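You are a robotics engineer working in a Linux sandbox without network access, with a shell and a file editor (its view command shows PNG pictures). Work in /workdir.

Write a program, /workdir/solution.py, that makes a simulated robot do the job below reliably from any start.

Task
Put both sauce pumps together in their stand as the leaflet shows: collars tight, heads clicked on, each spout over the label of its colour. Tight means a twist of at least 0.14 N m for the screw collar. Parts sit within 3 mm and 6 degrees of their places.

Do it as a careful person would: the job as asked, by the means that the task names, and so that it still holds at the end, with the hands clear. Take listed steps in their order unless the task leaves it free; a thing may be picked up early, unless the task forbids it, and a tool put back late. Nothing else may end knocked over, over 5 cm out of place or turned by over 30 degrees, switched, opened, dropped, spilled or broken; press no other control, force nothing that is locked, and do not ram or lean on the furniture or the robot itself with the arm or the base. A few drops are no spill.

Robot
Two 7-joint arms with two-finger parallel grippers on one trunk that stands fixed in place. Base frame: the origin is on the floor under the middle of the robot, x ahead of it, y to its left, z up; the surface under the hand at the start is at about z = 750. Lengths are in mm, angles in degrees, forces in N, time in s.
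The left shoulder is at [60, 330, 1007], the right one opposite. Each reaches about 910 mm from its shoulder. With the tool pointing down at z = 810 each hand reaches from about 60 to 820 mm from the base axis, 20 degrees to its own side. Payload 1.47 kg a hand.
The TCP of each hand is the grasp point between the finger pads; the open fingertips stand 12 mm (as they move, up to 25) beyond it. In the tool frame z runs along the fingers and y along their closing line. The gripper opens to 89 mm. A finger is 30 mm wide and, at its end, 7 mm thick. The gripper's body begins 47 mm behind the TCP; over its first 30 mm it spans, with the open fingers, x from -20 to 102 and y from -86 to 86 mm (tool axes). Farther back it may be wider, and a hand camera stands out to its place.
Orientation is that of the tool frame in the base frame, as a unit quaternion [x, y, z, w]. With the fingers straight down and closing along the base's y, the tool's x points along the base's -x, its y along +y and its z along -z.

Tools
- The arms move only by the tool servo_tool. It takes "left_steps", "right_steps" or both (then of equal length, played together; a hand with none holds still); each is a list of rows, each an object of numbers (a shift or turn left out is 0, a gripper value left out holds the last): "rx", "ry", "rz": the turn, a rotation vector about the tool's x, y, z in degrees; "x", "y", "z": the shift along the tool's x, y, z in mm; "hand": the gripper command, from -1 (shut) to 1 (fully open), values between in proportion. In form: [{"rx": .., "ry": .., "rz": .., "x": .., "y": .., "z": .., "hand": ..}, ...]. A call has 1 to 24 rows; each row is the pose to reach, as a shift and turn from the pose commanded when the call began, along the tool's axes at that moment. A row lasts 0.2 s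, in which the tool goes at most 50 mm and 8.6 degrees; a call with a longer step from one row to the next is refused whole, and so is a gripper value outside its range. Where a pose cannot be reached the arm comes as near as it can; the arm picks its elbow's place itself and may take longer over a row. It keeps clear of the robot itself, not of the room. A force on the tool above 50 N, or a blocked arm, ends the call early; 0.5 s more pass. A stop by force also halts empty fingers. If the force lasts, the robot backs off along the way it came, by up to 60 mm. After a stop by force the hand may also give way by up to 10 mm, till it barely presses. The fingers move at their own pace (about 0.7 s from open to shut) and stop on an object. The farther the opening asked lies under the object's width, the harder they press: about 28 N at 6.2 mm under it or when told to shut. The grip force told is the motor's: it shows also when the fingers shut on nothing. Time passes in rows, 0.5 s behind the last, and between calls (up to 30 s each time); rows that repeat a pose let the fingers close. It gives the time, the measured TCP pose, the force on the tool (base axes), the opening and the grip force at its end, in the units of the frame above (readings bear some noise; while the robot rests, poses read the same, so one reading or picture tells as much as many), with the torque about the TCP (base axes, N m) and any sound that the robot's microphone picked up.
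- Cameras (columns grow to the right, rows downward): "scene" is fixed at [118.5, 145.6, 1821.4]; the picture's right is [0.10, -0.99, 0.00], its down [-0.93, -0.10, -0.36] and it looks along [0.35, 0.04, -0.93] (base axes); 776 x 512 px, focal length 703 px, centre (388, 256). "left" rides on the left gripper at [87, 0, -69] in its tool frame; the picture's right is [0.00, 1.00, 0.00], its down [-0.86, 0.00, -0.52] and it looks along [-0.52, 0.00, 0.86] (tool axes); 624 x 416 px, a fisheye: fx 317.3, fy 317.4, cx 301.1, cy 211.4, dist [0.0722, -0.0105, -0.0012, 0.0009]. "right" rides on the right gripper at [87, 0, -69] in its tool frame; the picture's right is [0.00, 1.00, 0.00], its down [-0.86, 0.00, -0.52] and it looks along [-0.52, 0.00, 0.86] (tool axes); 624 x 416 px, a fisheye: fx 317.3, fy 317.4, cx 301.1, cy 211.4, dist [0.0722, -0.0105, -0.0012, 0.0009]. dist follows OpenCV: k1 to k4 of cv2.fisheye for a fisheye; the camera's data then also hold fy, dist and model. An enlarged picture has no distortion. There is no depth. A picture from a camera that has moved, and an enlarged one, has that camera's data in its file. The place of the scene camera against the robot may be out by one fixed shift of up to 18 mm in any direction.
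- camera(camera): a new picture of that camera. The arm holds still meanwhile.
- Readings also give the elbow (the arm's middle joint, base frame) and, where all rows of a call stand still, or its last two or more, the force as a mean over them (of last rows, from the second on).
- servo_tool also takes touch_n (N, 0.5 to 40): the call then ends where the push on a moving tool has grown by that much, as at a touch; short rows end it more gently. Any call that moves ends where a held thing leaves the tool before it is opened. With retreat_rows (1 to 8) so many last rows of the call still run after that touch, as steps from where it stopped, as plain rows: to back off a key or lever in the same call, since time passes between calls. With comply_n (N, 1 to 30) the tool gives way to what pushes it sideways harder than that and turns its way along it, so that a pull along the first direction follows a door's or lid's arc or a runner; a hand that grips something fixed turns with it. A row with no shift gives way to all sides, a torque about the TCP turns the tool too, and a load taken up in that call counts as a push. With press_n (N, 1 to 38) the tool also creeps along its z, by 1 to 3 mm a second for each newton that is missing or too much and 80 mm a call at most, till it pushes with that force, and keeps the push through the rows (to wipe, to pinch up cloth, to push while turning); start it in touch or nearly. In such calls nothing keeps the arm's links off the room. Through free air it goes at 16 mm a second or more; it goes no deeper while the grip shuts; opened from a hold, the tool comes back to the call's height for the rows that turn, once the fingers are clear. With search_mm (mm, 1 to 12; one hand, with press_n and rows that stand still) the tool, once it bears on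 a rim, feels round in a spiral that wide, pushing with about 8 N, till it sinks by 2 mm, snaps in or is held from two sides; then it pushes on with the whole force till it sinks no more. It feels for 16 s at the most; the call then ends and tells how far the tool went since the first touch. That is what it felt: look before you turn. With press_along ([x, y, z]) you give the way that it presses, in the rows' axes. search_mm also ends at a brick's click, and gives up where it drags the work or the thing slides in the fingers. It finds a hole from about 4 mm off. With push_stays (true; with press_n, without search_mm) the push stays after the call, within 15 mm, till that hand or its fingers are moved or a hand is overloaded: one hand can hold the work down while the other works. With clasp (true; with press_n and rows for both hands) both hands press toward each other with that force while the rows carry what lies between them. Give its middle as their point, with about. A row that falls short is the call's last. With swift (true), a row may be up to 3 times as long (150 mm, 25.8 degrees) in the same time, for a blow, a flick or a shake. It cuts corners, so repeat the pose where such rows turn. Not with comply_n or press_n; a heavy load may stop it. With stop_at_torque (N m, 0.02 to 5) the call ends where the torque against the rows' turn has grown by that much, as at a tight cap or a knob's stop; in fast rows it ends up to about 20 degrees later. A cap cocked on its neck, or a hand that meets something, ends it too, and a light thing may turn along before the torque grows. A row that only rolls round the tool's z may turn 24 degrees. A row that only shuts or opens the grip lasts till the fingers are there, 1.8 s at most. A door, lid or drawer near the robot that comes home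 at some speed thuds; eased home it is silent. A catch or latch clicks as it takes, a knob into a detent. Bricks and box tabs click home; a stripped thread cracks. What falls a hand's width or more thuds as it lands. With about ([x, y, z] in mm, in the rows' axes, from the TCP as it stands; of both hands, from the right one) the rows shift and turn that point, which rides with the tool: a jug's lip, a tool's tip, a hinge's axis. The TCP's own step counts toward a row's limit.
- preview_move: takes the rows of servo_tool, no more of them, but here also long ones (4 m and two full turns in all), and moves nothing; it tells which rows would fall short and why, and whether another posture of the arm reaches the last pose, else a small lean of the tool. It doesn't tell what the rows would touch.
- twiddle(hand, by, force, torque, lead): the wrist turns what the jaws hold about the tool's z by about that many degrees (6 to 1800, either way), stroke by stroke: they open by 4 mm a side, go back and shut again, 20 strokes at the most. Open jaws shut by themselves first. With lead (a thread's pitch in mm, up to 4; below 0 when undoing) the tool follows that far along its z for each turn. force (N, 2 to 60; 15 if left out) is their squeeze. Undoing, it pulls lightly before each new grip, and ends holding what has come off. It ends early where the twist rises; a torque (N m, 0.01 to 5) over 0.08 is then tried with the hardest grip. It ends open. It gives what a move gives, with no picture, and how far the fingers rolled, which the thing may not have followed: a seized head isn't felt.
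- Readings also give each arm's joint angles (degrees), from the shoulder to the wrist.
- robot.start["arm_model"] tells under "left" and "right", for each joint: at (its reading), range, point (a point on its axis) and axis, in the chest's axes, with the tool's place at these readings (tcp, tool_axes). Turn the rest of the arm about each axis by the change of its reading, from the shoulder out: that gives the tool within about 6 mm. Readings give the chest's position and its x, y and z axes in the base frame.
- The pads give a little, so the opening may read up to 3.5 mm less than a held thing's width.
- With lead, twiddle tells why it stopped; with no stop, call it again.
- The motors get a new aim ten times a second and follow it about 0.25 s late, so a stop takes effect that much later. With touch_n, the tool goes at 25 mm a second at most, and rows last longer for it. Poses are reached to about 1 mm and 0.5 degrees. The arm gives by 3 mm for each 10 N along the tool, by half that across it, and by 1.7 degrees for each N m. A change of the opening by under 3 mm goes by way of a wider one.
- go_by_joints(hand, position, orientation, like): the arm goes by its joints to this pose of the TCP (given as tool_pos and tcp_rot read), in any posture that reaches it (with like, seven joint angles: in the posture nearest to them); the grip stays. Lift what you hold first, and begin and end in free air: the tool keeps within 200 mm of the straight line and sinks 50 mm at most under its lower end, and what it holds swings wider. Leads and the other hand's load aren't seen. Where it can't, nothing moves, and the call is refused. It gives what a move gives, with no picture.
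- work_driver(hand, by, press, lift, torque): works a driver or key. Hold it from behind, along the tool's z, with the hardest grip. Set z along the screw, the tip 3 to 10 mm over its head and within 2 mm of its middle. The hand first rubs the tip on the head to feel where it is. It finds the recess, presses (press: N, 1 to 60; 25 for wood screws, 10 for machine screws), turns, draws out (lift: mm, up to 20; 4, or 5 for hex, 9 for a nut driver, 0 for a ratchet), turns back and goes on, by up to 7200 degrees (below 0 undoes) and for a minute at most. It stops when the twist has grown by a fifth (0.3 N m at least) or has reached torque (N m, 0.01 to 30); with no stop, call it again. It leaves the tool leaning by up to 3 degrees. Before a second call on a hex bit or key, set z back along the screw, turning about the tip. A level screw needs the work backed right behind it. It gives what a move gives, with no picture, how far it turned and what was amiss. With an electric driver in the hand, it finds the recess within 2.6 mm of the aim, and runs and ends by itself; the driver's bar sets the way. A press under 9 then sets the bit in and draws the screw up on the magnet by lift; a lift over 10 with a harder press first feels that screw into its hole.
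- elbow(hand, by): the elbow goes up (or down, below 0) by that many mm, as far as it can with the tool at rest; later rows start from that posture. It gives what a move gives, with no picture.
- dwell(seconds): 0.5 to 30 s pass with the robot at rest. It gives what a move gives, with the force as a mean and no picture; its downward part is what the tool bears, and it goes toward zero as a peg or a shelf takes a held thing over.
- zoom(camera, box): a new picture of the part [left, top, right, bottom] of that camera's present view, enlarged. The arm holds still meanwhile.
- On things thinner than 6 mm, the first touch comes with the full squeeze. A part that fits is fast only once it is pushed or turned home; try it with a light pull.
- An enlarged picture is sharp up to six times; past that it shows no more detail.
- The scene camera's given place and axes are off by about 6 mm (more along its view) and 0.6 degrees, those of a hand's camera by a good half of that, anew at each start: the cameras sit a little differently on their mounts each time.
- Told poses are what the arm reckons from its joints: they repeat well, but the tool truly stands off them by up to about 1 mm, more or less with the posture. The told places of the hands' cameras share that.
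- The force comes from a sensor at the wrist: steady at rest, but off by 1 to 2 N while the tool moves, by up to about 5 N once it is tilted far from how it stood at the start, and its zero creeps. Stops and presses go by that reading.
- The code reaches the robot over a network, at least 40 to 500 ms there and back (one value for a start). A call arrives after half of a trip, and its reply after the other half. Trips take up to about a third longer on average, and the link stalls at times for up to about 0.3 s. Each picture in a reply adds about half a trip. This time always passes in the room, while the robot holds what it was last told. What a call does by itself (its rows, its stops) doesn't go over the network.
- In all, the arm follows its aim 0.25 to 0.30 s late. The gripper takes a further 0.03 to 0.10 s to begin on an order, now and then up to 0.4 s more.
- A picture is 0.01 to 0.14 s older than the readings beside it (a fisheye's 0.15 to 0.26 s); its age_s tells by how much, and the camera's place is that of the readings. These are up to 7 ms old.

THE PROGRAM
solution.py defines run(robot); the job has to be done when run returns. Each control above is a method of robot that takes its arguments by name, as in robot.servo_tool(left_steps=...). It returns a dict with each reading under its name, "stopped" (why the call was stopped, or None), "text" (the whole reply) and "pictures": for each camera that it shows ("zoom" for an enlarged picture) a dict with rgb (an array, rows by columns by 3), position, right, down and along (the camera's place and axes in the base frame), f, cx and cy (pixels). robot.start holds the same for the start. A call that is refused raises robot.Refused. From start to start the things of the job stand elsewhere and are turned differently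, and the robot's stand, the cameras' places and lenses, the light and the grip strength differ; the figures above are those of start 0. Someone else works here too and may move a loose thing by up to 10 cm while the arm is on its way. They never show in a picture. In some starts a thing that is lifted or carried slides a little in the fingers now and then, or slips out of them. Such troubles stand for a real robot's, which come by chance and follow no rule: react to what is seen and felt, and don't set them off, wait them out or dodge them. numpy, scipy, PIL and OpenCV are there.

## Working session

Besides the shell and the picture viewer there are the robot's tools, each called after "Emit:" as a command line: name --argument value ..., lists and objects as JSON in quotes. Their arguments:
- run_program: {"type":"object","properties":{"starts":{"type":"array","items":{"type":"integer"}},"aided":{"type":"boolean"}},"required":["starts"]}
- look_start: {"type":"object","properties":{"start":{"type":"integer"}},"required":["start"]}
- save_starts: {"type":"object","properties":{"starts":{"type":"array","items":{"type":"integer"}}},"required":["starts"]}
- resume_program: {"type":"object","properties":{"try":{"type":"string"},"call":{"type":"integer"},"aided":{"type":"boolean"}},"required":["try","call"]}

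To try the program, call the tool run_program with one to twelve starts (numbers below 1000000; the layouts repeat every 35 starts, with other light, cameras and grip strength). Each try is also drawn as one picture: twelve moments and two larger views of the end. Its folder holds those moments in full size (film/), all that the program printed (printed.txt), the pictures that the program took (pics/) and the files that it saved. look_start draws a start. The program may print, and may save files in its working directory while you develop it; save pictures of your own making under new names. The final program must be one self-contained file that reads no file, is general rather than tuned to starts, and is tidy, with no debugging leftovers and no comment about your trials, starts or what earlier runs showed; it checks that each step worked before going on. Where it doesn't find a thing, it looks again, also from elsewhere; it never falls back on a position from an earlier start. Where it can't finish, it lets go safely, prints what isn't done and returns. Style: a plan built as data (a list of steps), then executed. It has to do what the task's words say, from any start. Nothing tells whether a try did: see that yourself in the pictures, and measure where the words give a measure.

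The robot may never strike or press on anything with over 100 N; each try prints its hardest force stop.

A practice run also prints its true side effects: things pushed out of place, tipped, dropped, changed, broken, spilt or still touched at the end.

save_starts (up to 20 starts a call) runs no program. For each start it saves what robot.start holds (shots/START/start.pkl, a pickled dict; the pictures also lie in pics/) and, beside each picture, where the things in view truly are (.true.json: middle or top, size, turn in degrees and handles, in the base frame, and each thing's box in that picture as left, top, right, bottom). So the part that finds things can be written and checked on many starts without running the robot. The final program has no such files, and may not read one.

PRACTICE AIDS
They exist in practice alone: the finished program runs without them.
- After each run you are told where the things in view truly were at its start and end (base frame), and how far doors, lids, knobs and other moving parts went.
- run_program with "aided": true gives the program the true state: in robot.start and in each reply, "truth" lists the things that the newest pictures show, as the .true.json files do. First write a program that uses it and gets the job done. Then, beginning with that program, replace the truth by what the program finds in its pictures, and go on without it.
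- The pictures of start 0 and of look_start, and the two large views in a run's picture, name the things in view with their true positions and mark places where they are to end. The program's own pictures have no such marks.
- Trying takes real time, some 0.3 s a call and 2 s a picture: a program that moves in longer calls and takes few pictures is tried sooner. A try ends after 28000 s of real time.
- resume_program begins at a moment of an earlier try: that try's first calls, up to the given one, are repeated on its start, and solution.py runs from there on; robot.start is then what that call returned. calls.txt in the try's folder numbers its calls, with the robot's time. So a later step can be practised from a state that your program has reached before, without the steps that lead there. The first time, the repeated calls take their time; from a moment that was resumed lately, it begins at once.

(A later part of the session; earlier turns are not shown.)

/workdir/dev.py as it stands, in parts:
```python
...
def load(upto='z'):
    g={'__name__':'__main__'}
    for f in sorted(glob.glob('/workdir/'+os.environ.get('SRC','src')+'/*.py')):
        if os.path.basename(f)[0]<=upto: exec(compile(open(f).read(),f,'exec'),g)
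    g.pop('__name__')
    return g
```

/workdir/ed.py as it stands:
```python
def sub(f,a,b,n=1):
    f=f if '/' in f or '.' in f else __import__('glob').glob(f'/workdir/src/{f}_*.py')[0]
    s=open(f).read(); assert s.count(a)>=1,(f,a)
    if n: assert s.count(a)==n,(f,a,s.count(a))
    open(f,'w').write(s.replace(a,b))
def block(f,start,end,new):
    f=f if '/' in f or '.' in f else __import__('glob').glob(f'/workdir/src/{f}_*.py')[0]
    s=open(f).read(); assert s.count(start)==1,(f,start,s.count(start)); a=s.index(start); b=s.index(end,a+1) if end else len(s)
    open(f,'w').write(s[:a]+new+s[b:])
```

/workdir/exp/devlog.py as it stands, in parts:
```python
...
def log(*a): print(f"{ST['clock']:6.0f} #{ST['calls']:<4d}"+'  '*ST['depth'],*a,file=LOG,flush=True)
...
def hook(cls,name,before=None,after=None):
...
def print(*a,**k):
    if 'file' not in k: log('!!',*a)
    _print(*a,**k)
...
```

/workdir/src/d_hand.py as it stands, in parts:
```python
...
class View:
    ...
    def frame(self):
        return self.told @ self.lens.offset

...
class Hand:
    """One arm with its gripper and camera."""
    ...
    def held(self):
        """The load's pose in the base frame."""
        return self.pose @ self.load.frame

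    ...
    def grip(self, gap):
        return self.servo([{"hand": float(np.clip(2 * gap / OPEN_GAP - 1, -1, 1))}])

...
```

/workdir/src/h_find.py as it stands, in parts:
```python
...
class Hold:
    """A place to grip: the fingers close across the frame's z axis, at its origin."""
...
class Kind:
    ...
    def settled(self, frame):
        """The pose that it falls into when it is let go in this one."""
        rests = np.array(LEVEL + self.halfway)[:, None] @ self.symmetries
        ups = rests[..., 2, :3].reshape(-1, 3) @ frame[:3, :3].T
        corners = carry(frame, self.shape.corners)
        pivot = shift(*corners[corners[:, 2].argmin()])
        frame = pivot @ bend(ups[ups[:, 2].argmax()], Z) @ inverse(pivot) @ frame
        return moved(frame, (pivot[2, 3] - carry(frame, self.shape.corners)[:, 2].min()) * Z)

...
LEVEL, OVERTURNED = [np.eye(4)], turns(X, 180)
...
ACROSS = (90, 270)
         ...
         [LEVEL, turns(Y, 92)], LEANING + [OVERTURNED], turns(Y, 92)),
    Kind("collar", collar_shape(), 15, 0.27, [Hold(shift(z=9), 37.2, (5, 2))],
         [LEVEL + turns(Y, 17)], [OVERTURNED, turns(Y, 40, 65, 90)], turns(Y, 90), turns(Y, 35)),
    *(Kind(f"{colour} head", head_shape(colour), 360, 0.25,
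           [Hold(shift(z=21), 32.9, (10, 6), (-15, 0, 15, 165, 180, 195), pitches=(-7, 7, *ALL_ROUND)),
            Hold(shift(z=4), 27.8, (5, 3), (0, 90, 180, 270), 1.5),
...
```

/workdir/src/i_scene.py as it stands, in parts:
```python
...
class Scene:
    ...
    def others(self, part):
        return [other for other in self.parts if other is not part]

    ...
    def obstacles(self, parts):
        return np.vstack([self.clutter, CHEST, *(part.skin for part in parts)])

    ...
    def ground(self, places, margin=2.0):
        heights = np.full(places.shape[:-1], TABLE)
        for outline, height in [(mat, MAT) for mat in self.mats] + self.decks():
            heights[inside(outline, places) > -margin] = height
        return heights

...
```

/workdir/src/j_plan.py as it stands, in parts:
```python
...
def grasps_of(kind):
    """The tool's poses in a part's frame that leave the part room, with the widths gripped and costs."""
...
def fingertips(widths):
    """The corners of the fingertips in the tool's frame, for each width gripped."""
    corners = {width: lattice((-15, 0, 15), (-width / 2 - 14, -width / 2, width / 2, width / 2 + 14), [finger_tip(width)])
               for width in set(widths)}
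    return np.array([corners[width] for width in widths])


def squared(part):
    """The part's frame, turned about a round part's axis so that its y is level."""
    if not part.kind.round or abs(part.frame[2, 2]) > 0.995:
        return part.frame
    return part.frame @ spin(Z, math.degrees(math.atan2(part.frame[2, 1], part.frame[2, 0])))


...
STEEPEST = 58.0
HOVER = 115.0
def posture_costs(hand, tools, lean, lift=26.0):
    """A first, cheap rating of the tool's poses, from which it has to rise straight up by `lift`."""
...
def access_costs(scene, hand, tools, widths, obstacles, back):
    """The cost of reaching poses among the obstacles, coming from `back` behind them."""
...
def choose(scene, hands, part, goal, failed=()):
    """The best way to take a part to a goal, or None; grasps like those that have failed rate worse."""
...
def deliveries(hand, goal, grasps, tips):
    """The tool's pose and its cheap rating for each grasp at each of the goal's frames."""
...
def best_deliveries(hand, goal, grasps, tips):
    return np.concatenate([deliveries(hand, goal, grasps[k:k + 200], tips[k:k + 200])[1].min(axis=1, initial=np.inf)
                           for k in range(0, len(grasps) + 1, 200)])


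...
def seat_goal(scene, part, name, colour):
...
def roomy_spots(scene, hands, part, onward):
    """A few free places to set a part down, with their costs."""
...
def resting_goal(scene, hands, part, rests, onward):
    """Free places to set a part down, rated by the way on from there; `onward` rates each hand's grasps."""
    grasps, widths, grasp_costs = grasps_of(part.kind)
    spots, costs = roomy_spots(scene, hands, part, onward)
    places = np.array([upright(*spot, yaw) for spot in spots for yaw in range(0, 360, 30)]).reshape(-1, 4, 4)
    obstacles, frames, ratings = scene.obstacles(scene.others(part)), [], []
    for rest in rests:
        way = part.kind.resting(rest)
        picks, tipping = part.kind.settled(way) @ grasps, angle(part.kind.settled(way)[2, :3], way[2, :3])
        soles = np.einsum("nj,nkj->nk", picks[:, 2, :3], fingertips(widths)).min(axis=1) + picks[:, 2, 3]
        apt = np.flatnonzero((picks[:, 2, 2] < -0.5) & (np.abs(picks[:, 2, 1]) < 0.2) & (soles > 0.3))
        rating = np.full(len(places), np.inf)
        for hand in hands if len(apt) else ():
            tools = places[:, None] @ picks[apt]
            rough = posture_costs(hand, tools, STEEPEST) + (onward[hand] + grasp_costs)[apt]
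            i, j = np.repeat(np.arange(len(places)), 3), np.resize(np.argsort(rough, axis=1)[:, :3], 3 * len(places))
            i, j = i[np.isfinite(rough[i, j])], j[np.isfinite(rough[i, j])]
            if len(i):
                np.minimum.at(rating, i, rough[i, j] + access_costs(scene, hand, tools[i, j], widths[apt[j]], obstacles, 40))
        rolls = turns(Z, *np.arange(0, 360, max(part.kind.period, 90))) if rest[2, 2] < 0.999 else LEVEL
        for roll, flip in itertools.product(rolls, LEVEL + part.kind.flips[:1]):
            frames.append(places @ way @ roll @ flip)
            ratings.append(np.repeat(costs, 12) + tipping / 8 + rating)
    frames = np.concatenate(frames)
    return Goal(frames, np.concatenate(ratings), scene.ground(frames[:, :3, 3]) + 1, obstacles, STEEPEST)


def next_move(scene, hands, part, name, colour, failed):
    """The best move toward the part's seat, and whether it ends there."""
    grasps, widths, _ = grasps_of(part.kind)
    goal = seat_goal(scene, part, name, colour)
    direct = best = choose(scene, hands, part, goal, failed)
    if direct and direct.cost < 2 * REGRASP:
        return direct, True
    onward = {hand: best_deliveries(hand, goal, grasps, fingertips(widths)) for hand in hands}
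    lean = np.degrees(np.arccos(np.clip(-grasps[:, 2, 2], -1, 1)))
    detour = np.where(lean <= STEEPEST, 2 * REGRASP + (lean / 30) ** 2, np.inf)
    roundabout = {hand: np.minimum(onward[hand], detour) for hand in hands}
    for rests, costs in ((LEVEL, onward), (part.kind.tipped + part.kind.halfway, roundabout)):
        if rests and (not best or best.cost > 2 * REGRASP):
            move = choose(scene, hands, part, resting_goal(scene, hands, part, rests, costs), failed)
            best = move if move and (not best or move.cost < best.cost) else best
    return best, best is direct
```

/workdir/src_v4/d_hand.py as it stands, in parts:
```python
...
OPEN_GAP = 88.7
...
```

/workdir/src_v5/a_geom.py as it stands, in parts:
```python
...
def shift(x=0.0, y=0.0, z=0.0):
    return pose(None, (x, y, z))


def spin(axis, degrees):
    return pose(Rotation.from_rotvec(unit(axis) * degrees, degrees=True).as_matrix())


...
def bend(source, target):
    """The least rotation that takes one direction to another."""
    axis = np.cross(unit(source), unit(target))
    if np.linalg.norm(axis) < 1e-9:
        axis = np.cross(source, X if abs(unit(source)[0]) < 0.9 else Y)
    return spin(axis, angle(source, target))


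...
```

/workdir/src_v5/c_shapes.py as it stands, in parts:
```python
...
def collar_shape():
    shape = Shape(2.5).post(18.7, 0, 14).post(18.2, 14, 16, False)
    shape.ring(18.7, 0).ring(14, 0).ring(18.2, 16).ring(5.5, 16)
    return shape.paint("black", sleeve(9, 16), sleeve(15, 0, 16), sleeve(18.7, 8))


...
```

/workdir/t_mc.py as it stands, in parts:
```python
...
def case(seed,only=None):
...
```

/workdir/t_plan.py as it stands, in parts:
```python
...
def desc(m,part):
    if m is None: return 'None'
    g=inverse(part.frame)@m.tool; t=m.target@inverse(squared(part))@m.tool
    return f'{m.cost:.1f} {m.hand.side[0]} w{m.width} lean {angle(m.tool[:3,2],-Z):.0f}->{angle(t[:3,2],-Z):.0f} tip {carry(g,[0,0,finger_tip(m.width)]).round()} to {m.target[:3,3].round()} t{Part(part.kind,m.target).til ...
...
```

```bash
cd /workdir && cat /tmp/mc1.txt /tmp/mc2.txt | grep -E " (jar[123]|lid1|head[13]|barrel1|plunger1) " | sort -k3,3 | sed -E 's/tip \[[^]]*\] //g; s/[0-9]+s //g; s/\. / /g; s/  +/ /g' | cut -c1-290 | awk 'NR%2==0'
```

```text
139 ok barrel1 start46 [468 113 803.] room 19 r [462, 602] | 21.1 l w26.8 lean 45->50 to [334 501 771.] t87 | 8.8 l w26.8 lean 42->45 to [380 475 758.] t0 | 0.0 l w26.8 lean 0->0 to [557 268 766.] t0
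18 ok barrel1 start10 [ 616 -271 803.] room 29 r [819, 559] | 22.1 r w26.8 lean 45->48 to [569 252 763.] t87 | 11.2 l w26.8 lean 42->45 to [596 403 758.] t0 | 1.1 l w26.8 lean 15->15 to [734 145 766.] t0
48 ok barrel1 start37 [ 596 -109 811.] room 21 r [693, 580] | 22.4 l w26.8 lean 45->48 to [543 428 771.] t87 | 9.0 l w26.8 lean 42->45 to [543 421 758.] t0 | 0.0 l w26.8 lean 0->0 to [661 250 766.] t0
67 ok barrel1 start66 [579 33 803.] room 9 r [598, 633] | 21.8 r w26.8 lean 45->48 to [511 297 771.] t87 | 10.2 l w26.8 lean 42->45 to [511 425 758.] t0 | 1.1 l w26.8 lean 15->15 to [709 94 766.] t0
78 ok barrel1 start59 [756 248 803.] room 21 r [701, 905] | 25.9 l w26.8 lean 45->48 to [484 683 771.] t87 | 12.1 l w26.8 lean 44->45 to [679 521 758.] t0 | 0.0 l w26.8 lean 0->0 to [641 355 766.] t0
108 ok head1 start36 [ 458 -234 774.] room 21 r [690, 409] | 13.3 l w8.0 lean 8->50 to [453 400 764.] t25 | 0.1 l w32.9 lean 0->0 to [581 103 894.] t0
120 ok head1 start42 [441 47 766.] room 22 r [475, 536] | 13.1 l w8.0 lean 8->50 to [478 459 764.] t25 | 0.0 l w32.9 lean 0->0 to [571 116 894.] t0
13 ok head1 start10 [ 746 -349 766.] room 75 r [965, 686] | 14.4 r w8.0 lean 17->52 to [515 65 756.] t25 | 0.9 l w32.9 lean 7->7 to [760 233 894.] t0
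17 ok head1 start59 [433 129 766.] room 30 r [424, 591] | 14.3 l w8.0 lean 8->50 to [671 514 764.] t25 | 0.3 l w32.9 lean 0->0 to [641 355 894.] t0
196 ok head1 start42 [476 1 766.] room 54 r [530, 532] | 13.2 l w8.0 lean 8->50 to [478 459 764.] t25 | 0.0 l w32.9 lean 0->0 to [571 116 894.] t0
74 ok head1 start41 [490 151 766.] room 26 r [466, 645] | 17.6 l w8.0 lean 31->56 to [518 467 764.] t25 | 0.3 l w32.9 lean 0->0 to [604 247 894.] t0
10 ok head3 start66 [630 140 762.] room 9 r [601, 739] | 25.8 r w27.8 lean 30->40 to [475 95 773.] t110 | 12.5 l w8.0 lean 8->50 to [459 118 756.] t25 | 0.4 l w32.9 lean 7->7 to [722 185 894.] t0
119 ok head3 start46 [427 99 762.] room 43 r [434, 565] | 24.8 r w27.8 lean 30->40 to [388 133 773.] t110 | 12.9 l w8.0 lean 8->50 to [387 152 756.] t25 | 0.3 l w32.9 lean 0->0 to [557 268 894.] t0
134 ok head3 start66 [606 79 762.] room 22 r [601, 682] | 24.6 l w27.8 lean 30->40 to [511 88 773.] t110 | 12.7 l w8.0 lean 8->50 to [480 92 756.] t25 | 0.4 l w32.9 lean 7->7 to [722 185 894.] t0
158 ok head3 start46 [427 147 762.] room 37 r [410, 602] | 24.4 l w27.8 lean 30->40 to [360 219 773.] t110 | 12.7 r w8.0 lean 8->50 to [342 140 756.] t25 | 0.4 l w32.9 lean 0->0 to [563 176 894.] t0
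191 ok head3 start37 [ 603 -118 770.] room 10 r [704, 583] | 25.3 r w27.8 lean 30->40 to [ 519 -326 773.] t110 | 16.2 r w8.0 lean 23->35 to [492 249 756.] t25 | 0.3 l w32.9 lean 0->0 to [661 250 894.] t0
82 ok head3 start59 [497 186 762.] room 31 r [460, 676] | 26.7 l w27.8 lean 15->55 to [639 535 781.] t110 | 13.6 l w8.0 lean 8->50 to [671 514 764.] t25 | 0.3 l w32.9 lean 0->0 to [646 263 894.] t0
113 ok jar1 start42 [540 442 804.] room 18 r [493, 909] | 9.8 l w52.0 lean 45->45 to [605 437 758.] t0 | 0.4 l w52.0 lean 0->0 to [489 158 758.] t0
149 ok jar1 start42 [545 458 804.] room 5 r [502, 925] | 16.6 l w52.0 lean 0->0 to [605 393 804.] t90 | 9.7 l w52.0 lean 45->45 to [605 437 758.] t0 | 0.4 l w52.0 lean 0->0 to [489 158 758.] t0
164 ok jar1 start49 [557 491 804.] room 41 r [522, 960] | 8.5 l w52.0 lean 45->45 to [534 556 758.] t0 | 0.3 l w52.0 lean 0->0 to [615 282 758.] t0
173 ok jar1 start66 [642 349 804.] room 6 r [582, 894] | 10.1 l w52.0 lean 45->45 to [676 455 758.] t0 | 1.1 l w52.0 lean 0->0 to [709 94 758.] t0
3 ok jar1 start66 [772 271 796.] room 12 r [714, 932] | 11.1 l w52.0 lean 45->45 to [811 395 750.] t0 | 2.5 l w52.0 lean 15->15 to [722 185 758.] t0
111 ok jar2 start46 [518 508 784.] room 29 r [491, 955] | 12.4 l w2.5 lean 45->45 to [515 565 758.] t0 | 0.8 l w52.0 lean 0->0 to [557 268 758.] t0
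132 FAIL jar2 start10 [874 632 776.] room 61 r [868, 1260] | None
156 FAIL jar2 start20 [351 694 776.] room 20 r [466, 1065] | 22.4 l w88.0 lean 0->0 to [166 707 784.] t90 | 22.0 l w88.0 lean 0->0 to [166 707 784.] t90 | 22.0 l w88.0 lean 0->0 to [166 707 784.] t90 | 22.0 l w88.0 lean 0->0 to [166 707 784.] t90 | 22.0 l w88.0 lean 0->0 to [166 707 784.] 
44 ok jar2 start59 [459 408 776.] room 5 r [406, 839] | 22.8 l w88.0 lean 0->0 to [708 536 784.] t90 | 12.8 l w2.5 lean 45->45 to [664 536 758.] t0 | 0.7 l w52.0 lean 0->0 to [646 263 758.] t0
116 ok jar3 start41 [404 249 794.] room 30 r [353, 674] | 21.0 l w52.0 lean 45->45 to [510 446 804.] t90 | 8.8 l w52.0 lean 45->45 to [510 490 758.] t0 | 0.7 l w52.0 lean 0->0 to [600 155 758.] t0
182 ok jar3 start66 [801 316 794.] room 19 r [741, 983] | 23.1 l w52.0 lean 45->45 to [698 431 804.] t90 | 10.4 l w52.0 lean 45->45 to [811 410 750.] t0 | 2.7 l w52.0 lean 15->15 to [722 185 758.] t0
32 ok jar3 start10 [755 415 802.] room 42 r [700, 1019] | 21.4 l w52.0 lean 45->45 to [566 312 796.] t90 | 10.6 l w52.0 lean 45->45 to [746 463 758.] t0 | 2.1 l w52.0 lean 15->15 to [760 233 758.] t0
88 ok jar3 start49 [792 418 794.] room 5 r [737, 1047] | 19.6 l w52.0 lean 45->45 to [557 594 804.] t90 | 8.5 l w52.0 lean 45->45 to [564 556 758.] t0 | 1.0 l w52.0 lean 0->0 to [616 190 758.] t0
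155 ok lid1 start37 [623 501 767.] room 40 r [588, 1004] | 21.1 l w54.0 lean 45->45 to [558 430 805.] t90 | 9.6 l w54.0 lean 45->45 to [558 421 758.] t0 | 0.4 l w54.0 lean 0->0 to [649 159 840.] t0
20 ok lid1 start10 [639 478 767.] room 14 r [598, 994] | 22.6 l w54.0 lean 45->45 to [566 277 797.] t90 | 11.9 l w54.0 lean 45->45 to [566 268 750.] t0 | 1.3 l w54.0 lean 15->15 to [734 145 840.] t0
91 ok lid1 start59 [614 618 767.] room 9 r [624, 1098] | 21.9 l w54.0 lean 45->45 to [660 544 805.] t90 | 10.8 l w54.0 lean 30->25 to [662 541 782.] t35 | 0.3 l w54.0 lean 0->0 to [641 355 840.] t0
154 ok plunger1 start42 [ 570 -227 792.] room 19 r [755, 520] | 16.8 r w20.3 lean 45->43 to [ 605 -324 761.] t92 | 6.8 r w10.0 lean 47->45 to [489 158 837.] t0
59 ok plunger1 start66 [568 68 784.] room 6 r [571, 645] | 16.4 l w20.3 lean 45->43 to [616 534 769.] t92 | 6.8 l w10.0 lean 47->45 to [709 94 837.] t0
69 ok plunger1 start36 [ 559 -110 792.] room 21 r [665, 545] | 17.0 l w20.3 lean 45->43 to [415 456 769.] t92 | 7.3 l w10.0 lean 47->45 to [581 103 837.] t0
86 ok plunger1 start20 [325 663 784.] room 91 r [426, 1028] | 16.3 l w20.3 lean 45->43 to [230 886 761.] t92 | 10.6 l w10.0 lean 47->45 to [196 901 750.] t0 | 0.0 l w10.0 lean 0->0 to [345 427 837.] t0
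```

```bash
cd /workdir && cat > /tmp/e3.py <<'EOF'
from ed import *
sub('h','''    Kind("collar", collar_shape(), 15, 0.27, [Hold(shift(z=9), 37.2, (5, 2))],
''','''    Kind("collar", collar_shape(), 15, 0.27,
         [Hold(shift(z=9), 37.2, (5, 2)), Hold(shift(z=4), 37.2, (2,), cost=1, pitches=(-180, -145, -140, 140, 145)),
          Hold(shift(10, 0, 8) @ spin(Y, 90), 16, (6,), ACROSS, 2, (-30, -15, 0, 15, 30))],
''')
EOF
python3 /tmp/e3.py
cat > /tmp/d1.py <<'EOF'
from t_mc import *
run,S,H,p,name,k,col,room=case(156)
m,_=next_move(S,H,p,name,col,[]); print(desc(m,p)); p.frame=p.kind.settled(m.target); print(p.frame)
grasps, widths, grasp_costs = grasps_of(p.kind); picks=p.frame@grasps; tips=fingertips(widths)
soles = tips @ picks[:, :3, :3].transpose(0, 2, 1) + picks[:, None, :3, 3]
lift = (soles[..., 2] - S.ground(soles)).min(axis=1)
ok=np.flatnonzero((lift>0.3)&(picks[:,2,2]<-0.5)&(widths==2.5)); h=H[0]; obst=S.obstacles(S.others(p))
print(posture_costs(h,picks[ok],STEEPEST)+access_costs(S,h,picks[ok],widths[ok],obst,HOVER))
goal = seat_goal(S, p, name,col)
onward = {hand: best_deliveries(hand, goal, grasps, fingertips(widths)) for hand in H}
print(roomy_spots(S,H,p,onward))
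g=resting_goal(S,H,p,LEVEL,onward); print(np.sort(g.costs)[:30])
print(best_deliveries(h,g,grasps[ok],tips[ok]))
print(desc(choose(S,H,p,g),p))
print(S.area)
EOF
export OMP_NUM_THREADS=1 OPENBLAS_NUM_THREADS=1; PYTHONPATH=. python3 /tmp/d1.py; timeout 500 python3 t_mc.py 0 30 collar1 collar2 | sed -E 's/tip \[[^]]*\] //g; s/[0-9]+s //g; s/\. / /g; s/  +/ /g' | cut -c1-290
```

```text
0 ok collar2 start10 [654 53 769.] room 33 r [655, 707] | 11.0 l w37.2 lean 30->25 to [523 62 761.] t35 | 1.1 l w37.2 lean 15->15 to [760 233 868.] t0
1 ok collar2 start46 [344 313 769.] room 133 r [284, 703] | 12.5 r w37.2 lean 0->55 to [367 141 761.] t35 | 0.0 l w37.2 lean 0->0 to [557 268 868.] t0
2 ok collar1 start10 [601 267 758.] room 82 r [545, 806] | 20.1 l w37.2 lean 35->55 to [596 395 777.] t90 | 10.6 l w37.2 lean 30->25 to [596 399 769.] t35 | 1.1 l w37.2 lean 15->15 to [734 145 868.] t0
3 FAIL collar1 start66 [694 24 758.] room 4 r [704, 726] | None
4 ok collar2 start59 [744 221 769.] room 21 r [692, 878] | 13.0 l w37.2 lean 0->55 to [677 525 769.] t35 | 0.0 l w37.2 lean 0->0 to [646 263 868.] t0
5 ok collar2 start59 [570 255 769.] room 5 r [515, 776] | 15.1 l w37.2 lean 30->25 to [682 517 769.] t35 | 0.0 l w37.2 lean 0->0 to [641 355 868.] t0
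6 ok collar2 start46 [438 305 769.] room 34 r [379, 739] | 10.1 l w37.2 lean 30->25 to [367 149 761.] t35 | 0.0 l w37.2 lean 0->0 to [557 268 868.] t0
7 ok collar2 start20 [548 556 769.] room 17 r [538, 1012] | 12.9 l w37.2 lean 30->25 to [297 679 761.] t35 | 0.0 l w37.2 lean 0->0 to [399 501 868.] t0
8 ok collar1 start59 [710 77 766.] room 5 r [697, 767] | 27.0 l w37.2 lean 35->55 to [507 660 777.] t90 | 10.0 l w37.2 lean 30->25 to [512 660 769.] t35 | 0.0 l w37.2 lean 0->0 to [641 355 868.] t0
9 ok collar2 start46 [664 219 769.] room 12 r [614, 816] | 16.7 l w37.2 lean 15->40 to [362 141 761.] t35 | 0.0 l w37.2 lean 0->0 to [557 268 868.] t0
10 ok collar2 start66 [760 13 769.] room 4 r [768, 780] | 22.2 r w16.0 lean 30->30 to [560 177 769.] t90 | 10.2 l w37.2 lean 30->25 to [469 174 761.] t35 | 0.3 l w37.2 lean 0->0 to [722 185 868.] t0
11 ok collar1 start37 [559 76 758.] room 29 r [560, 643] | 22.3 l w37.2 lean 35->55 to [528 429 777.] t90 | 9.6 l w37.2 lean 30->25 to [528 416 769.] t35 | 0.0 l w37.2 lean 0->0 to [649 159 868.] t0
12 ok collar1 start53 [ 425 -111 766.] room 14 r [572, 426] | 21.4 l w37.2 lean 40->50 to [583 58 769.] t90 | 9.9 l w37.2 lean 30->25 to [581 55 761.] t35 | 0.0 l w37.2 lean 0->0 to [497 278 868.] t0
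13 ok collar2 start10 [ 573 -117 777.] room 10 r [680, 556] | 12.5 l w37.2 lean 30->25 to [523 62 761.] t35 | 1.1 l w37.2 lean 15->15 to [760 233 868.] t0
14 ok collar2 start37 [469 103 769.] room 43 r [468, 596] | 12.0 l w37.2 lean 15->40 to [528 416 769.] t35 | 0.0 l w37.2 lean 0->0 to [649 159 868.] t0
15 ok collar2 start20 [496 591 769.] room 28 r [508, 1019] | 10.9 l w37.2 lean 15->40 to [305 674 761.] t35 | 0.0 l w37.2 lean 0->0 to [399 501 868.] t0
16 ok collar2 start49 [377 -55 769.] room 62 r [499, 420] | 10.6 l w37.2 lean 30->25 to [471 545 769.] t35 | 0.0 l w37.2 lean 0->0 to [616 190 868.] t0
17 ok collar2 start59 [607 8 777.] room 7 r [635, 643] | 15.3 l w16.0 lean 0->55 to [497 517 769.] t35 | 0.0 l w37.2 lean 0->0 to [641 355 868.] t0
18 ok collar1 start10 [556 269 758.] room 126 r [500, 778] | 20.2 l w37.2 lean 35->55 to [596 395 777.] t90 | 10.6 l w37.2 lean 30->25 to [596 399 769.] t35 | 1.1 l w37.2 lean 15->15 to [734 145 868.] t0
19 ok collar1 start53 [470 73 758.] room 41 r [484, 575] | 20.6 l w37.2 lean 35->55 to [583 58 769.] t90 | 9.9 l w37.2 lean 30->25 to [581 55 761.] t35 | 0.0 l w37.2 lean 0->0 to [470 190 868.] t0
20 ok collar1 start10 [588 195 758.] room 74 r [545, 745] | 20.3 l w37.2 lean 40->50 to [581 306 769.] t90 | 10.6 l w37.2 lean 30->25 to [551 303 761.] t35 | 1.1 l w37.2 lean 15->15 to [734 145 868.] t0
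21 ok collar2 start42 [586 -6 769.] room 26 r [624, 618] | 12.9 r w37.2 lean 15->40 to [382 13 761.] t35 | 0.0 l w37.2 lean 0->0 to [571 116 868.] t0
22 ok collar1 start66 [658 15 758.] room 18 r [676, 690] | 31.8 r w37.2 lean 35->55 to [511 342 777.] t90 | 10.9 l w37.2 lean 30->25 to [511 429 769.] t35 | 1.0 l w37.2 lean 15->15 to [709 94 868.] t0
23 ok collar2 start36 [ 527 -189 777.] room 25 r [698, 488] | 10.6 l w37.2 lean 30->25 to [372 231 761.] t35 | 0.2 l w37.2 lean 0->0 to [504 51 868.] t0
24 ok collar1 start43 [667 14 758.] room 10 r [684, 698] | 22.8 r w37.2 lean 35->55 to [429 107 769.] t90 | 10.8 l w37.2 lean 30->25 to [500 358 769.] t35 | 0.0 l w37.2 lean 0->0 to [611 104 868.] t0
25 ok collar1 start49 [375 -55 758.] room 64 r [497, 418] | 21.0 l w37.2 lean 35->55 to [530 593 777.] t90 | 9.4 l w37.2 lean 30->25 to [501 590 769.] t35 | 0.0 l w37.2 lean 0->0 to [616 190 868.] t0
26 ok collar1 start10 [670 46 758.] room 27 r [673, 717] | 21.3 l w37.2 lean 40->50 to [536 186 769.] t90 | 10.7 l w37.2 lean 30->25 to [538 197 761.] t35 | 1.1 l w37.2 lean 15->15 to [760 233 868.] t0
27 ok collar2 start36 [ 607 -369 769.] room 94 r [887, 548] | 10.2 r w37.2 lean 15->40 to [ 595 -407 761.] t35 | 0.0 r w37.2 lean 0->0 to [504 51 868.] t0
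28 ok collar2 start53 [543 116 769.] room 15 r [528, 658] | 17.5 l w37.2 lean 15->15 to [575 45 769.] t90 | 9.9 l w37.2 lean 30->25 to [576 48 761.] t35 | 0.0 l w37.2 lean 0->0 to [470 190 868.] t0
29 ok collar1 start20 [511 606 758.] room 7 r [529, 1039] | 32.7 l w37.2 lean 35->55 to [188 901 769.] t90 | 9.5 l w37.2 lean 30->25 to [192 901 761.] t35 | 0.1 l w37.2 lean 0->0 to [399 501 868.] t0Traceback (most recent call last):
  File "/tmp/d1.py", line 1, in <module>
    from t_mc import *
  File "/workdir/t_mc.py", line 1, in <module>
    from t_plan import *
  File "/workdir/t_plan.py", line 1, in <module>
    from devlib import *
  File "/workdir/devlib.py", line 2, in <module>
    globals().update(dev.load())
                     ~~~~~~~~^^
  File "/workdir/dev.py", line 5, in load
    if os.path.basename(f)[0]<=upto: exec(compile(open(f).read(),f,'exec'),g)
                                     ~~~~^^^^^^^^^^^^^^^^^^^^^^^^^^^^^^^^^^^^
  File "/workdir/src/a_geom.py", line 9, in <module>
    import cv2
ModuleNotFoundError: No module named 'cv2'
```

```bash
cd /workdir && export OMP_NUM_THREADS=1 OPENBLAS_NUM_THREADS=1; PYTHONPATH=.:$PYTHONPATH python3 /tmp/d1.py
```

```text
22.4 l w88.0 lean 0->0 tip [-8.  0. 44.] to [166. 707. 784.] t90
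[[  0.    -1.     0.   166.17]
 [  0.     0.     1.   707.29]
 [ -1.    -0.     0.   784.  ]
 [  0.     0.     0.     1.  ]]
[ inf  inf  inf  inf  inf  inf 2.21  inf  inf 1.21  inf  inf  inf  inf  inf  inf 2.21  inf  inf  inf  inf 1.21  inf  inf  inf  inf  inf  inf 2.27  inf  inf 1.22  inf  inf  inf  inf  inf  inf 2.27
  inf  inf  inf  inf 1.22]
(array([[166.17, 751.29, 758.  ],
       [391.17, 661.29, 750.  ],
       [151.17, 676.29, 758.  ],
       [226.17, 496.29, 750.  ]]), array([3.9 , 6.75, 8.31, 6.17]))
[4.48 4.48 4.48 4.48 4.6  4.6  4.61 4.61 4.74 4.74 4.74 4.74 7.33 7.33 7.34 7.34 7.46 7.46 7.46 7.46 7.46 7.46 7.47 7.47 7.6  7.6  7.6  7.6  7.62 7.62]
[5.68 5.68 6.86 5.68 5.68 6.86  inf 6.86 6.86  inf 5.68 5.68 6.86 5.68 5.68 6.86  inf 6.86 5.68 5.68 6.86  inf 5.68 5.68 6.86 5.68 5.68 6.86  inf 6.86 6.86  inf 5.67 5.67 6.86 5.68 5.68 6.86  inf
 6.86 5.68 5.68 6.86  inf]
None
[[365.47 350.77]
 [365.47 350.77]
 [478.38 503.58]
 ...
 [886.4  289.1 ]
 [848.12 329.31]
 [856.37 323.57]]
```

```bash
cd /workdir && cat >> /tmp/d1.py <<'EOF'
print('---')
k=ok[[6,9]]; print(grasp_costs[k], lift[k], picks[k][:,2,1])
t,c=deliveries(h,g,grasps[k],tips[k]); j=np.argsort(c[0])[:24]; print(c[0,j]); print(access_costs(S,h,t[0,j],widths[k[0]].repeat(24),g.obstacles,40))
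EOF
export OMP_NUM_THREADS=1 OPENBLAS_NUM_THREADS=1; PYTHONPATH=.:$PYTHONPATH python3 /tmp/d1.py | sed -n '/---/,$p'
```

```text
---
[4.51 4.51] [8.67 8.67] [-0.  0.]
[inf inf inf inf inf inf inf inf inf inf inf inf inf inf inf inf inf inf inf inf inf inf inf inf]
[ 0.    0.     inf  0.02  0.21  0.01 16.74  0.02   inf   inf  0.01  0.    0.02 15.49   inf   inf  0.09 12.82   inf   inf   inf 11.57  0.14  0.03]
```

```bash
cd /workdir && cat > /tmp/e4.py <<'EOF'
from ed import *
sub('j','''                np.minimum.at(rating, i, rough[i, j] + access_costs(scene, hand, tools[i, j], widths[apt[j]], obstacles, 40))
''','''                access = access_costs(scene, hand, tools[i, j], widths[apt[j]], obstacles, HOVER)
                np.minimum.at(rating, i, rough[i, j] + access)
''')
sub('h','np.array(LEVEL + self.halfway)[:, None]','np.array(LEVEL + self.halfway + OVERTURNED)[:, None]')
sub('j','''    return best, best is direct
''','''    if not best:
        as_it_lies = [bend(squared(part)[2, :3], Z)]
        goal = resting_goal(scene, hands, part, as_it_lies, {hand: np.zeros(len(grasps)) for hand in hands})
        best = choose(scene, hands, part, goal, failed)
    return best, best is direct
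''')
EOF
python3 /tmp/e4.py
export OMP_NUM_THREADS=1 OPENBLAS_NUM_THREADS=1; (timeout 550 python3 t_mc.py 200 290 > /tmp/mc1.txt 2>&1 &) ; timeout 550 python3 t_mc.py 300 380 jar2 collar1 collar2 spring barrel0 plunger0 head3 > /tmp/mc2.txt 2>&1; sleep 2; cat /tmp/mc1.txt /tmp/mc2.txt | awk '{print $3,$2}' | sort | uniq -c;  grep -h -A3 "Trace" /tmp/mc?.txt; grep -h FAIL /tmp/mc?.txt | cut -c1-260
```

```text
      7 ball0 ok
      1 barrel0 FAIL
     17 barrel0 ok
      5 barrel1 ok
      6 collar0 ok
     20 collar1 ok
     16 collar2 ok
      5 head0 ok
      7 head1 ok
      5 head2 ok
     20 head3 ok
      4 jar0 ok
      4 jar1 ok
      1 jar2 FAIL
      6 jar2 ok
      3 jar3 ok
      3 lid0 ok
      1 lid1 FAIL
      3 lid1 ok
     15 plunger0 ok
      5 plunger1 ok
     15 spring0 ok
269 FAIL lid1 start20 [219. 604. 759.] room 8 r [317, 947] | 1s None
319 FAIL barrel0 start10 [865. 128. 766.] room 27 r [830, 926] | 1s None
362 FAIL jar2 start59 [811. 402. 776.] room 10 r [754, 1049] | 1s None
```

```bash
cd /workdir && cat > exp/drops.py <<'EOF'
# ======================= development: lets go of parts on the way, to practise the recovery
_dice=np.random.default_rng(int(time.time()*1000)%100000); DROP=dict(p=0.22,left=5,rows=None)
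def _picked(r,w,m):
    DROP['rows']=int(_dice.integers(1,26)) if DROP['left'] and _dice.uniform()<DROP['p'] else None
hook(Fitter,'pick',after=_picked)
_follow=Hand.follow
def _dropping(h,path,**o):
    path=list(path)
    if h.load and DROP['rows'] is not None:
        if o: DROP['rows']=None
        elif len(path)<DROP['rows']: DROP['rows']-=len(path)
        else:
            _follow(h,path[:DROP['rows']]); DROP['rows']=None; DROP['left']-=1
            log('FORCED DROP',h.load.kind.name,h.held[:3,3])
            h.robot.servo_tool(**{f'{h.side}_steps':[{'hand':min(1,2*(h.load.width+10)/OPEN_GAP-1)}]}); h.robot.dwell(seconds=1); h.grip(0)
    return _follow(h,path,**o)
Hand.follow=_dropping
EOF
cat build.py; cat lg.sh; grep -h "^sim" runs/020_*/printed.txt; export OMP_NUM_THREADS=1 OPENBLAS_NUM_THREADS=1; timeout 500 python3 t_plan.py 019_start10 020_start66 | sed -E 's/tip \[[^]]*\] //g; s/\. / /g; s/  +/ /g' | cut -c1-200
```

```text
import sys,glob,os
# usage: build.py [letters] [extra files...]  -> solution.py
args=sys.argv[1:]
upto=args[0] if args else 'z'
txt=''.join(open(f).read() for f in sorted(glob.glob('/workdir/src/*.py')) if os.path.basename(f)[0]<=upto)
for f in args[1:]: txt+='\n\n'+open(f).read()
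open('/workdir/solution.py','w').write(txt)
compile(txt,'solution.py','exec'); print(len(txt.splitlines()),'lines')
#!/bin/bash
# lg.sh run from-pattern nlines
sed -e 's/ (left hand): the force on the tool changed by as much as was asked.*/ TOUCH/; s/ (right hand): the force on the tool changed by as much as was asked.*/ TOUCH/; s/servo_tool //; s/truetilt/tt/' runs/$1/log.txt | grep -v '\] gap [0-9.]* \[\]$' | grep -m1 -A${3:-40} -- "$2" | cut -c1-200 | tr -s ' '
sim 1270.3 real 2140 cpu 192 calls 619 views 121
sim 2363.1 real 3438 cpu 297 calls 1128 views 240
sim 1226.1 real 2099 cpu 196 calls 630 views 122
sim 1230.6 real 1959 cpu 168 calls 571 views 108
sim 1299.4 real 2126 cpu 187 calls 669 views 130
sim 2087.5 real 3556 cpu 904 calls 738 views 225
sim 1132.8 real 2061 cpu 187 calls 577 views 107
sim 1942.2 real 3338 cpu 825 calls 667 views 199
sim 870.1 real 1800 cpu 256 calls 418 views 91
sim 1445.5 real 2308 cpu 233 calls 622 views 125
sim 527.7 real 1396 cpu 187 calls 284 views 66
sim 2776.8 real 3849 cpu 245 calls 1253 views 218
019_start10
 jar [801 589 800.] t6 3s 11.5 l w2.5 lean 32->30 to [746 463 758.] t0 | 0s 1.7 l w52.0 lean 15->15 to [734 145 758.] t0
 jar [712 599 798.] t5 1s 6.2 l w52.0 lean 11->15 to [760 233 758.] t0
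 lid [608 497 766.] t0 1s 1.3 l w54.0 lean 15->15 to [734 145 840.] t0
 lid [653 366 766.] t0 0s 1.3 l w54.0 lean 15->15 to [760 233 840.] t0
 barrel [ 598 -338 803.] t0 2s 6.4 r w26.8 lean 0->0 to [611 58 750.] t0 | 0s 1.1 l w26.8 lean 15->15 to [734 145 766.] t0
 barrel [791 -74 811.] t0 1s 8.1 l w26.8 lean 30->30 to [760 233 766.] t0
 ball [757 48 759.] t0 3s 7.9 l w14 lean 15->8 to [735 146 768.] t0
 ball [606 154 758.] t0 0s 4.6 l w14 lean 0->15 to [761 234 768.] t0
 spring [ 628 -134 791.] t1 1s 2.6 l w18.6 lean 15->15 to [734 145 775.] t0
 spring [ 756 -240 783.] t1 4s 7.5 r w18.6 lean 15->15 to [611 43 750.] t0 | 0s 2.5 l w18.6 lean 15->15 to [760 233 775.] t0
 plunger [525 56 784.] t0 1s 0.6 l w10.0 lean 15->15 to [734 145 837.] t0
 plunger [640 -75 792.] t0 0s 0.7 l w10.0 lean 15->15 to [760 233 837.] t0
 collar [550 174 758.] t1 1s 1.0 l w37.2 lean 14->15 to [734 145 868.] t0
 collar [ 525 -225 762.] t16 0s 0.8 l w37.2 lean 8->15 to [760 233 868.] t0
 head [ 754 -321 762.] t1 2s 5.4 r w32.9 lean 7->7 to [521 65 750.] t0 | 0s 0.6 l w32.9 lean 7->7 to [734 145 894.] t0
 head [ 678 -321 762.] t0 1s 5.5 r w32.9 lean 0->0 to [521 111 750.] t0 | 0s 0.9 l w32.9 lean 7->7 to [760 233 894.] t0
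020_start66
 jar [782 421 799.] t5 0s 2.2 l w52.0 lean 10->15 to [722 185 758.] t0
 jar [639 351 801.] t0 0s 1.1 l w52.0 lean 0->0 to [709 94 758.] t0
 lid [527 514 767.] t1 1s 0.4 l w54.0 lean 1->0 to [722 185 840.] t0
 lid [558 241 758.] t1 0s 2.2 l w54.0 lean 1->0 to [709 94 840.] t0
 barrel [531 -57 811.] t0 0s 1.0 l w26.8 lean 0->0 to [722 185 766.] t0
 barrel [ 470 -212 803.] t0 0s 1.1 l w26.8 lean 15->15 to [709 94 766.] t0
 ball [ 614 -169 764.] t0 3s 8.9 r w14 lean 0->45 to [727 187 770.] t0
 ball [473 190 758.] t0 1s 3.9 l w14 lean 0->15 to [710 93 768.] t0
 spring [ 588 -334 781.] t0 6s 6.4 r w18.6 lean 0->0 to [466 -55 750.] t0 | 1s 2.2 l w18.6 lean 0->0 to [722 185 775.] t0
 spring [ 783 -102 760.] t90 4s 14.0 r w18.6 lean 45->45 to [709 94 837.] t0
 plunger [554 4 784.] t0 1s 0.5 l w10.0 lean 15->15 to [722 185 837.] t0
 plunger [617 -30 784.] t0 0s 0.6 l w10.0 lean 15->15 to [709 94 837.] t0
 collar [ 735 -337 758.] t1 1s 5.1 r w37.2 lean 1->0 to [466 170 750.] t0 | 0s 0.3 l w37.2 lean 0->0 to [722 185 868.] t0
 collar [ 638 -295 763.] t16 0s 1.9 r w37.2 lean 14->30 to [709 94 868.] t0
 head [519 62 763.] t1 0s 0.5 l w32.9 lean 7->7 to [722 185 894.] t0
 head [ 510 -281 770.] t1 4s 6.0 r w32.9 lean 1->0 to [496 87 750.] t0 | 0s 0.4 l w32.9 lean 7->7 to [709 94 894.] t0
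```

```bash
cd /workdir && sed -i 's/p=0.22,left=5/p=0.2,left=3/' exp/drops.py && python3 build.py l exp/devlog.py exp/drops.py && python3 -c "
import importlib.util,sys
s=importlib.util.spec_from_file_location('solution','solution.py'); m=importlib.util.module_from_spec(s); sys.modules['solution']=m; s.loader.exec_module(m); print('ok')"; python3 -m pyflakes solution.py 2>/dev/null | head; rm -f log.txt; cp -r src src_v6; pgrep -f memlog; df -h /workdir | tail -1
```

```text
2402 lines
ok
30726
/dev/vda        252G  4.2G   77G   6% /
```

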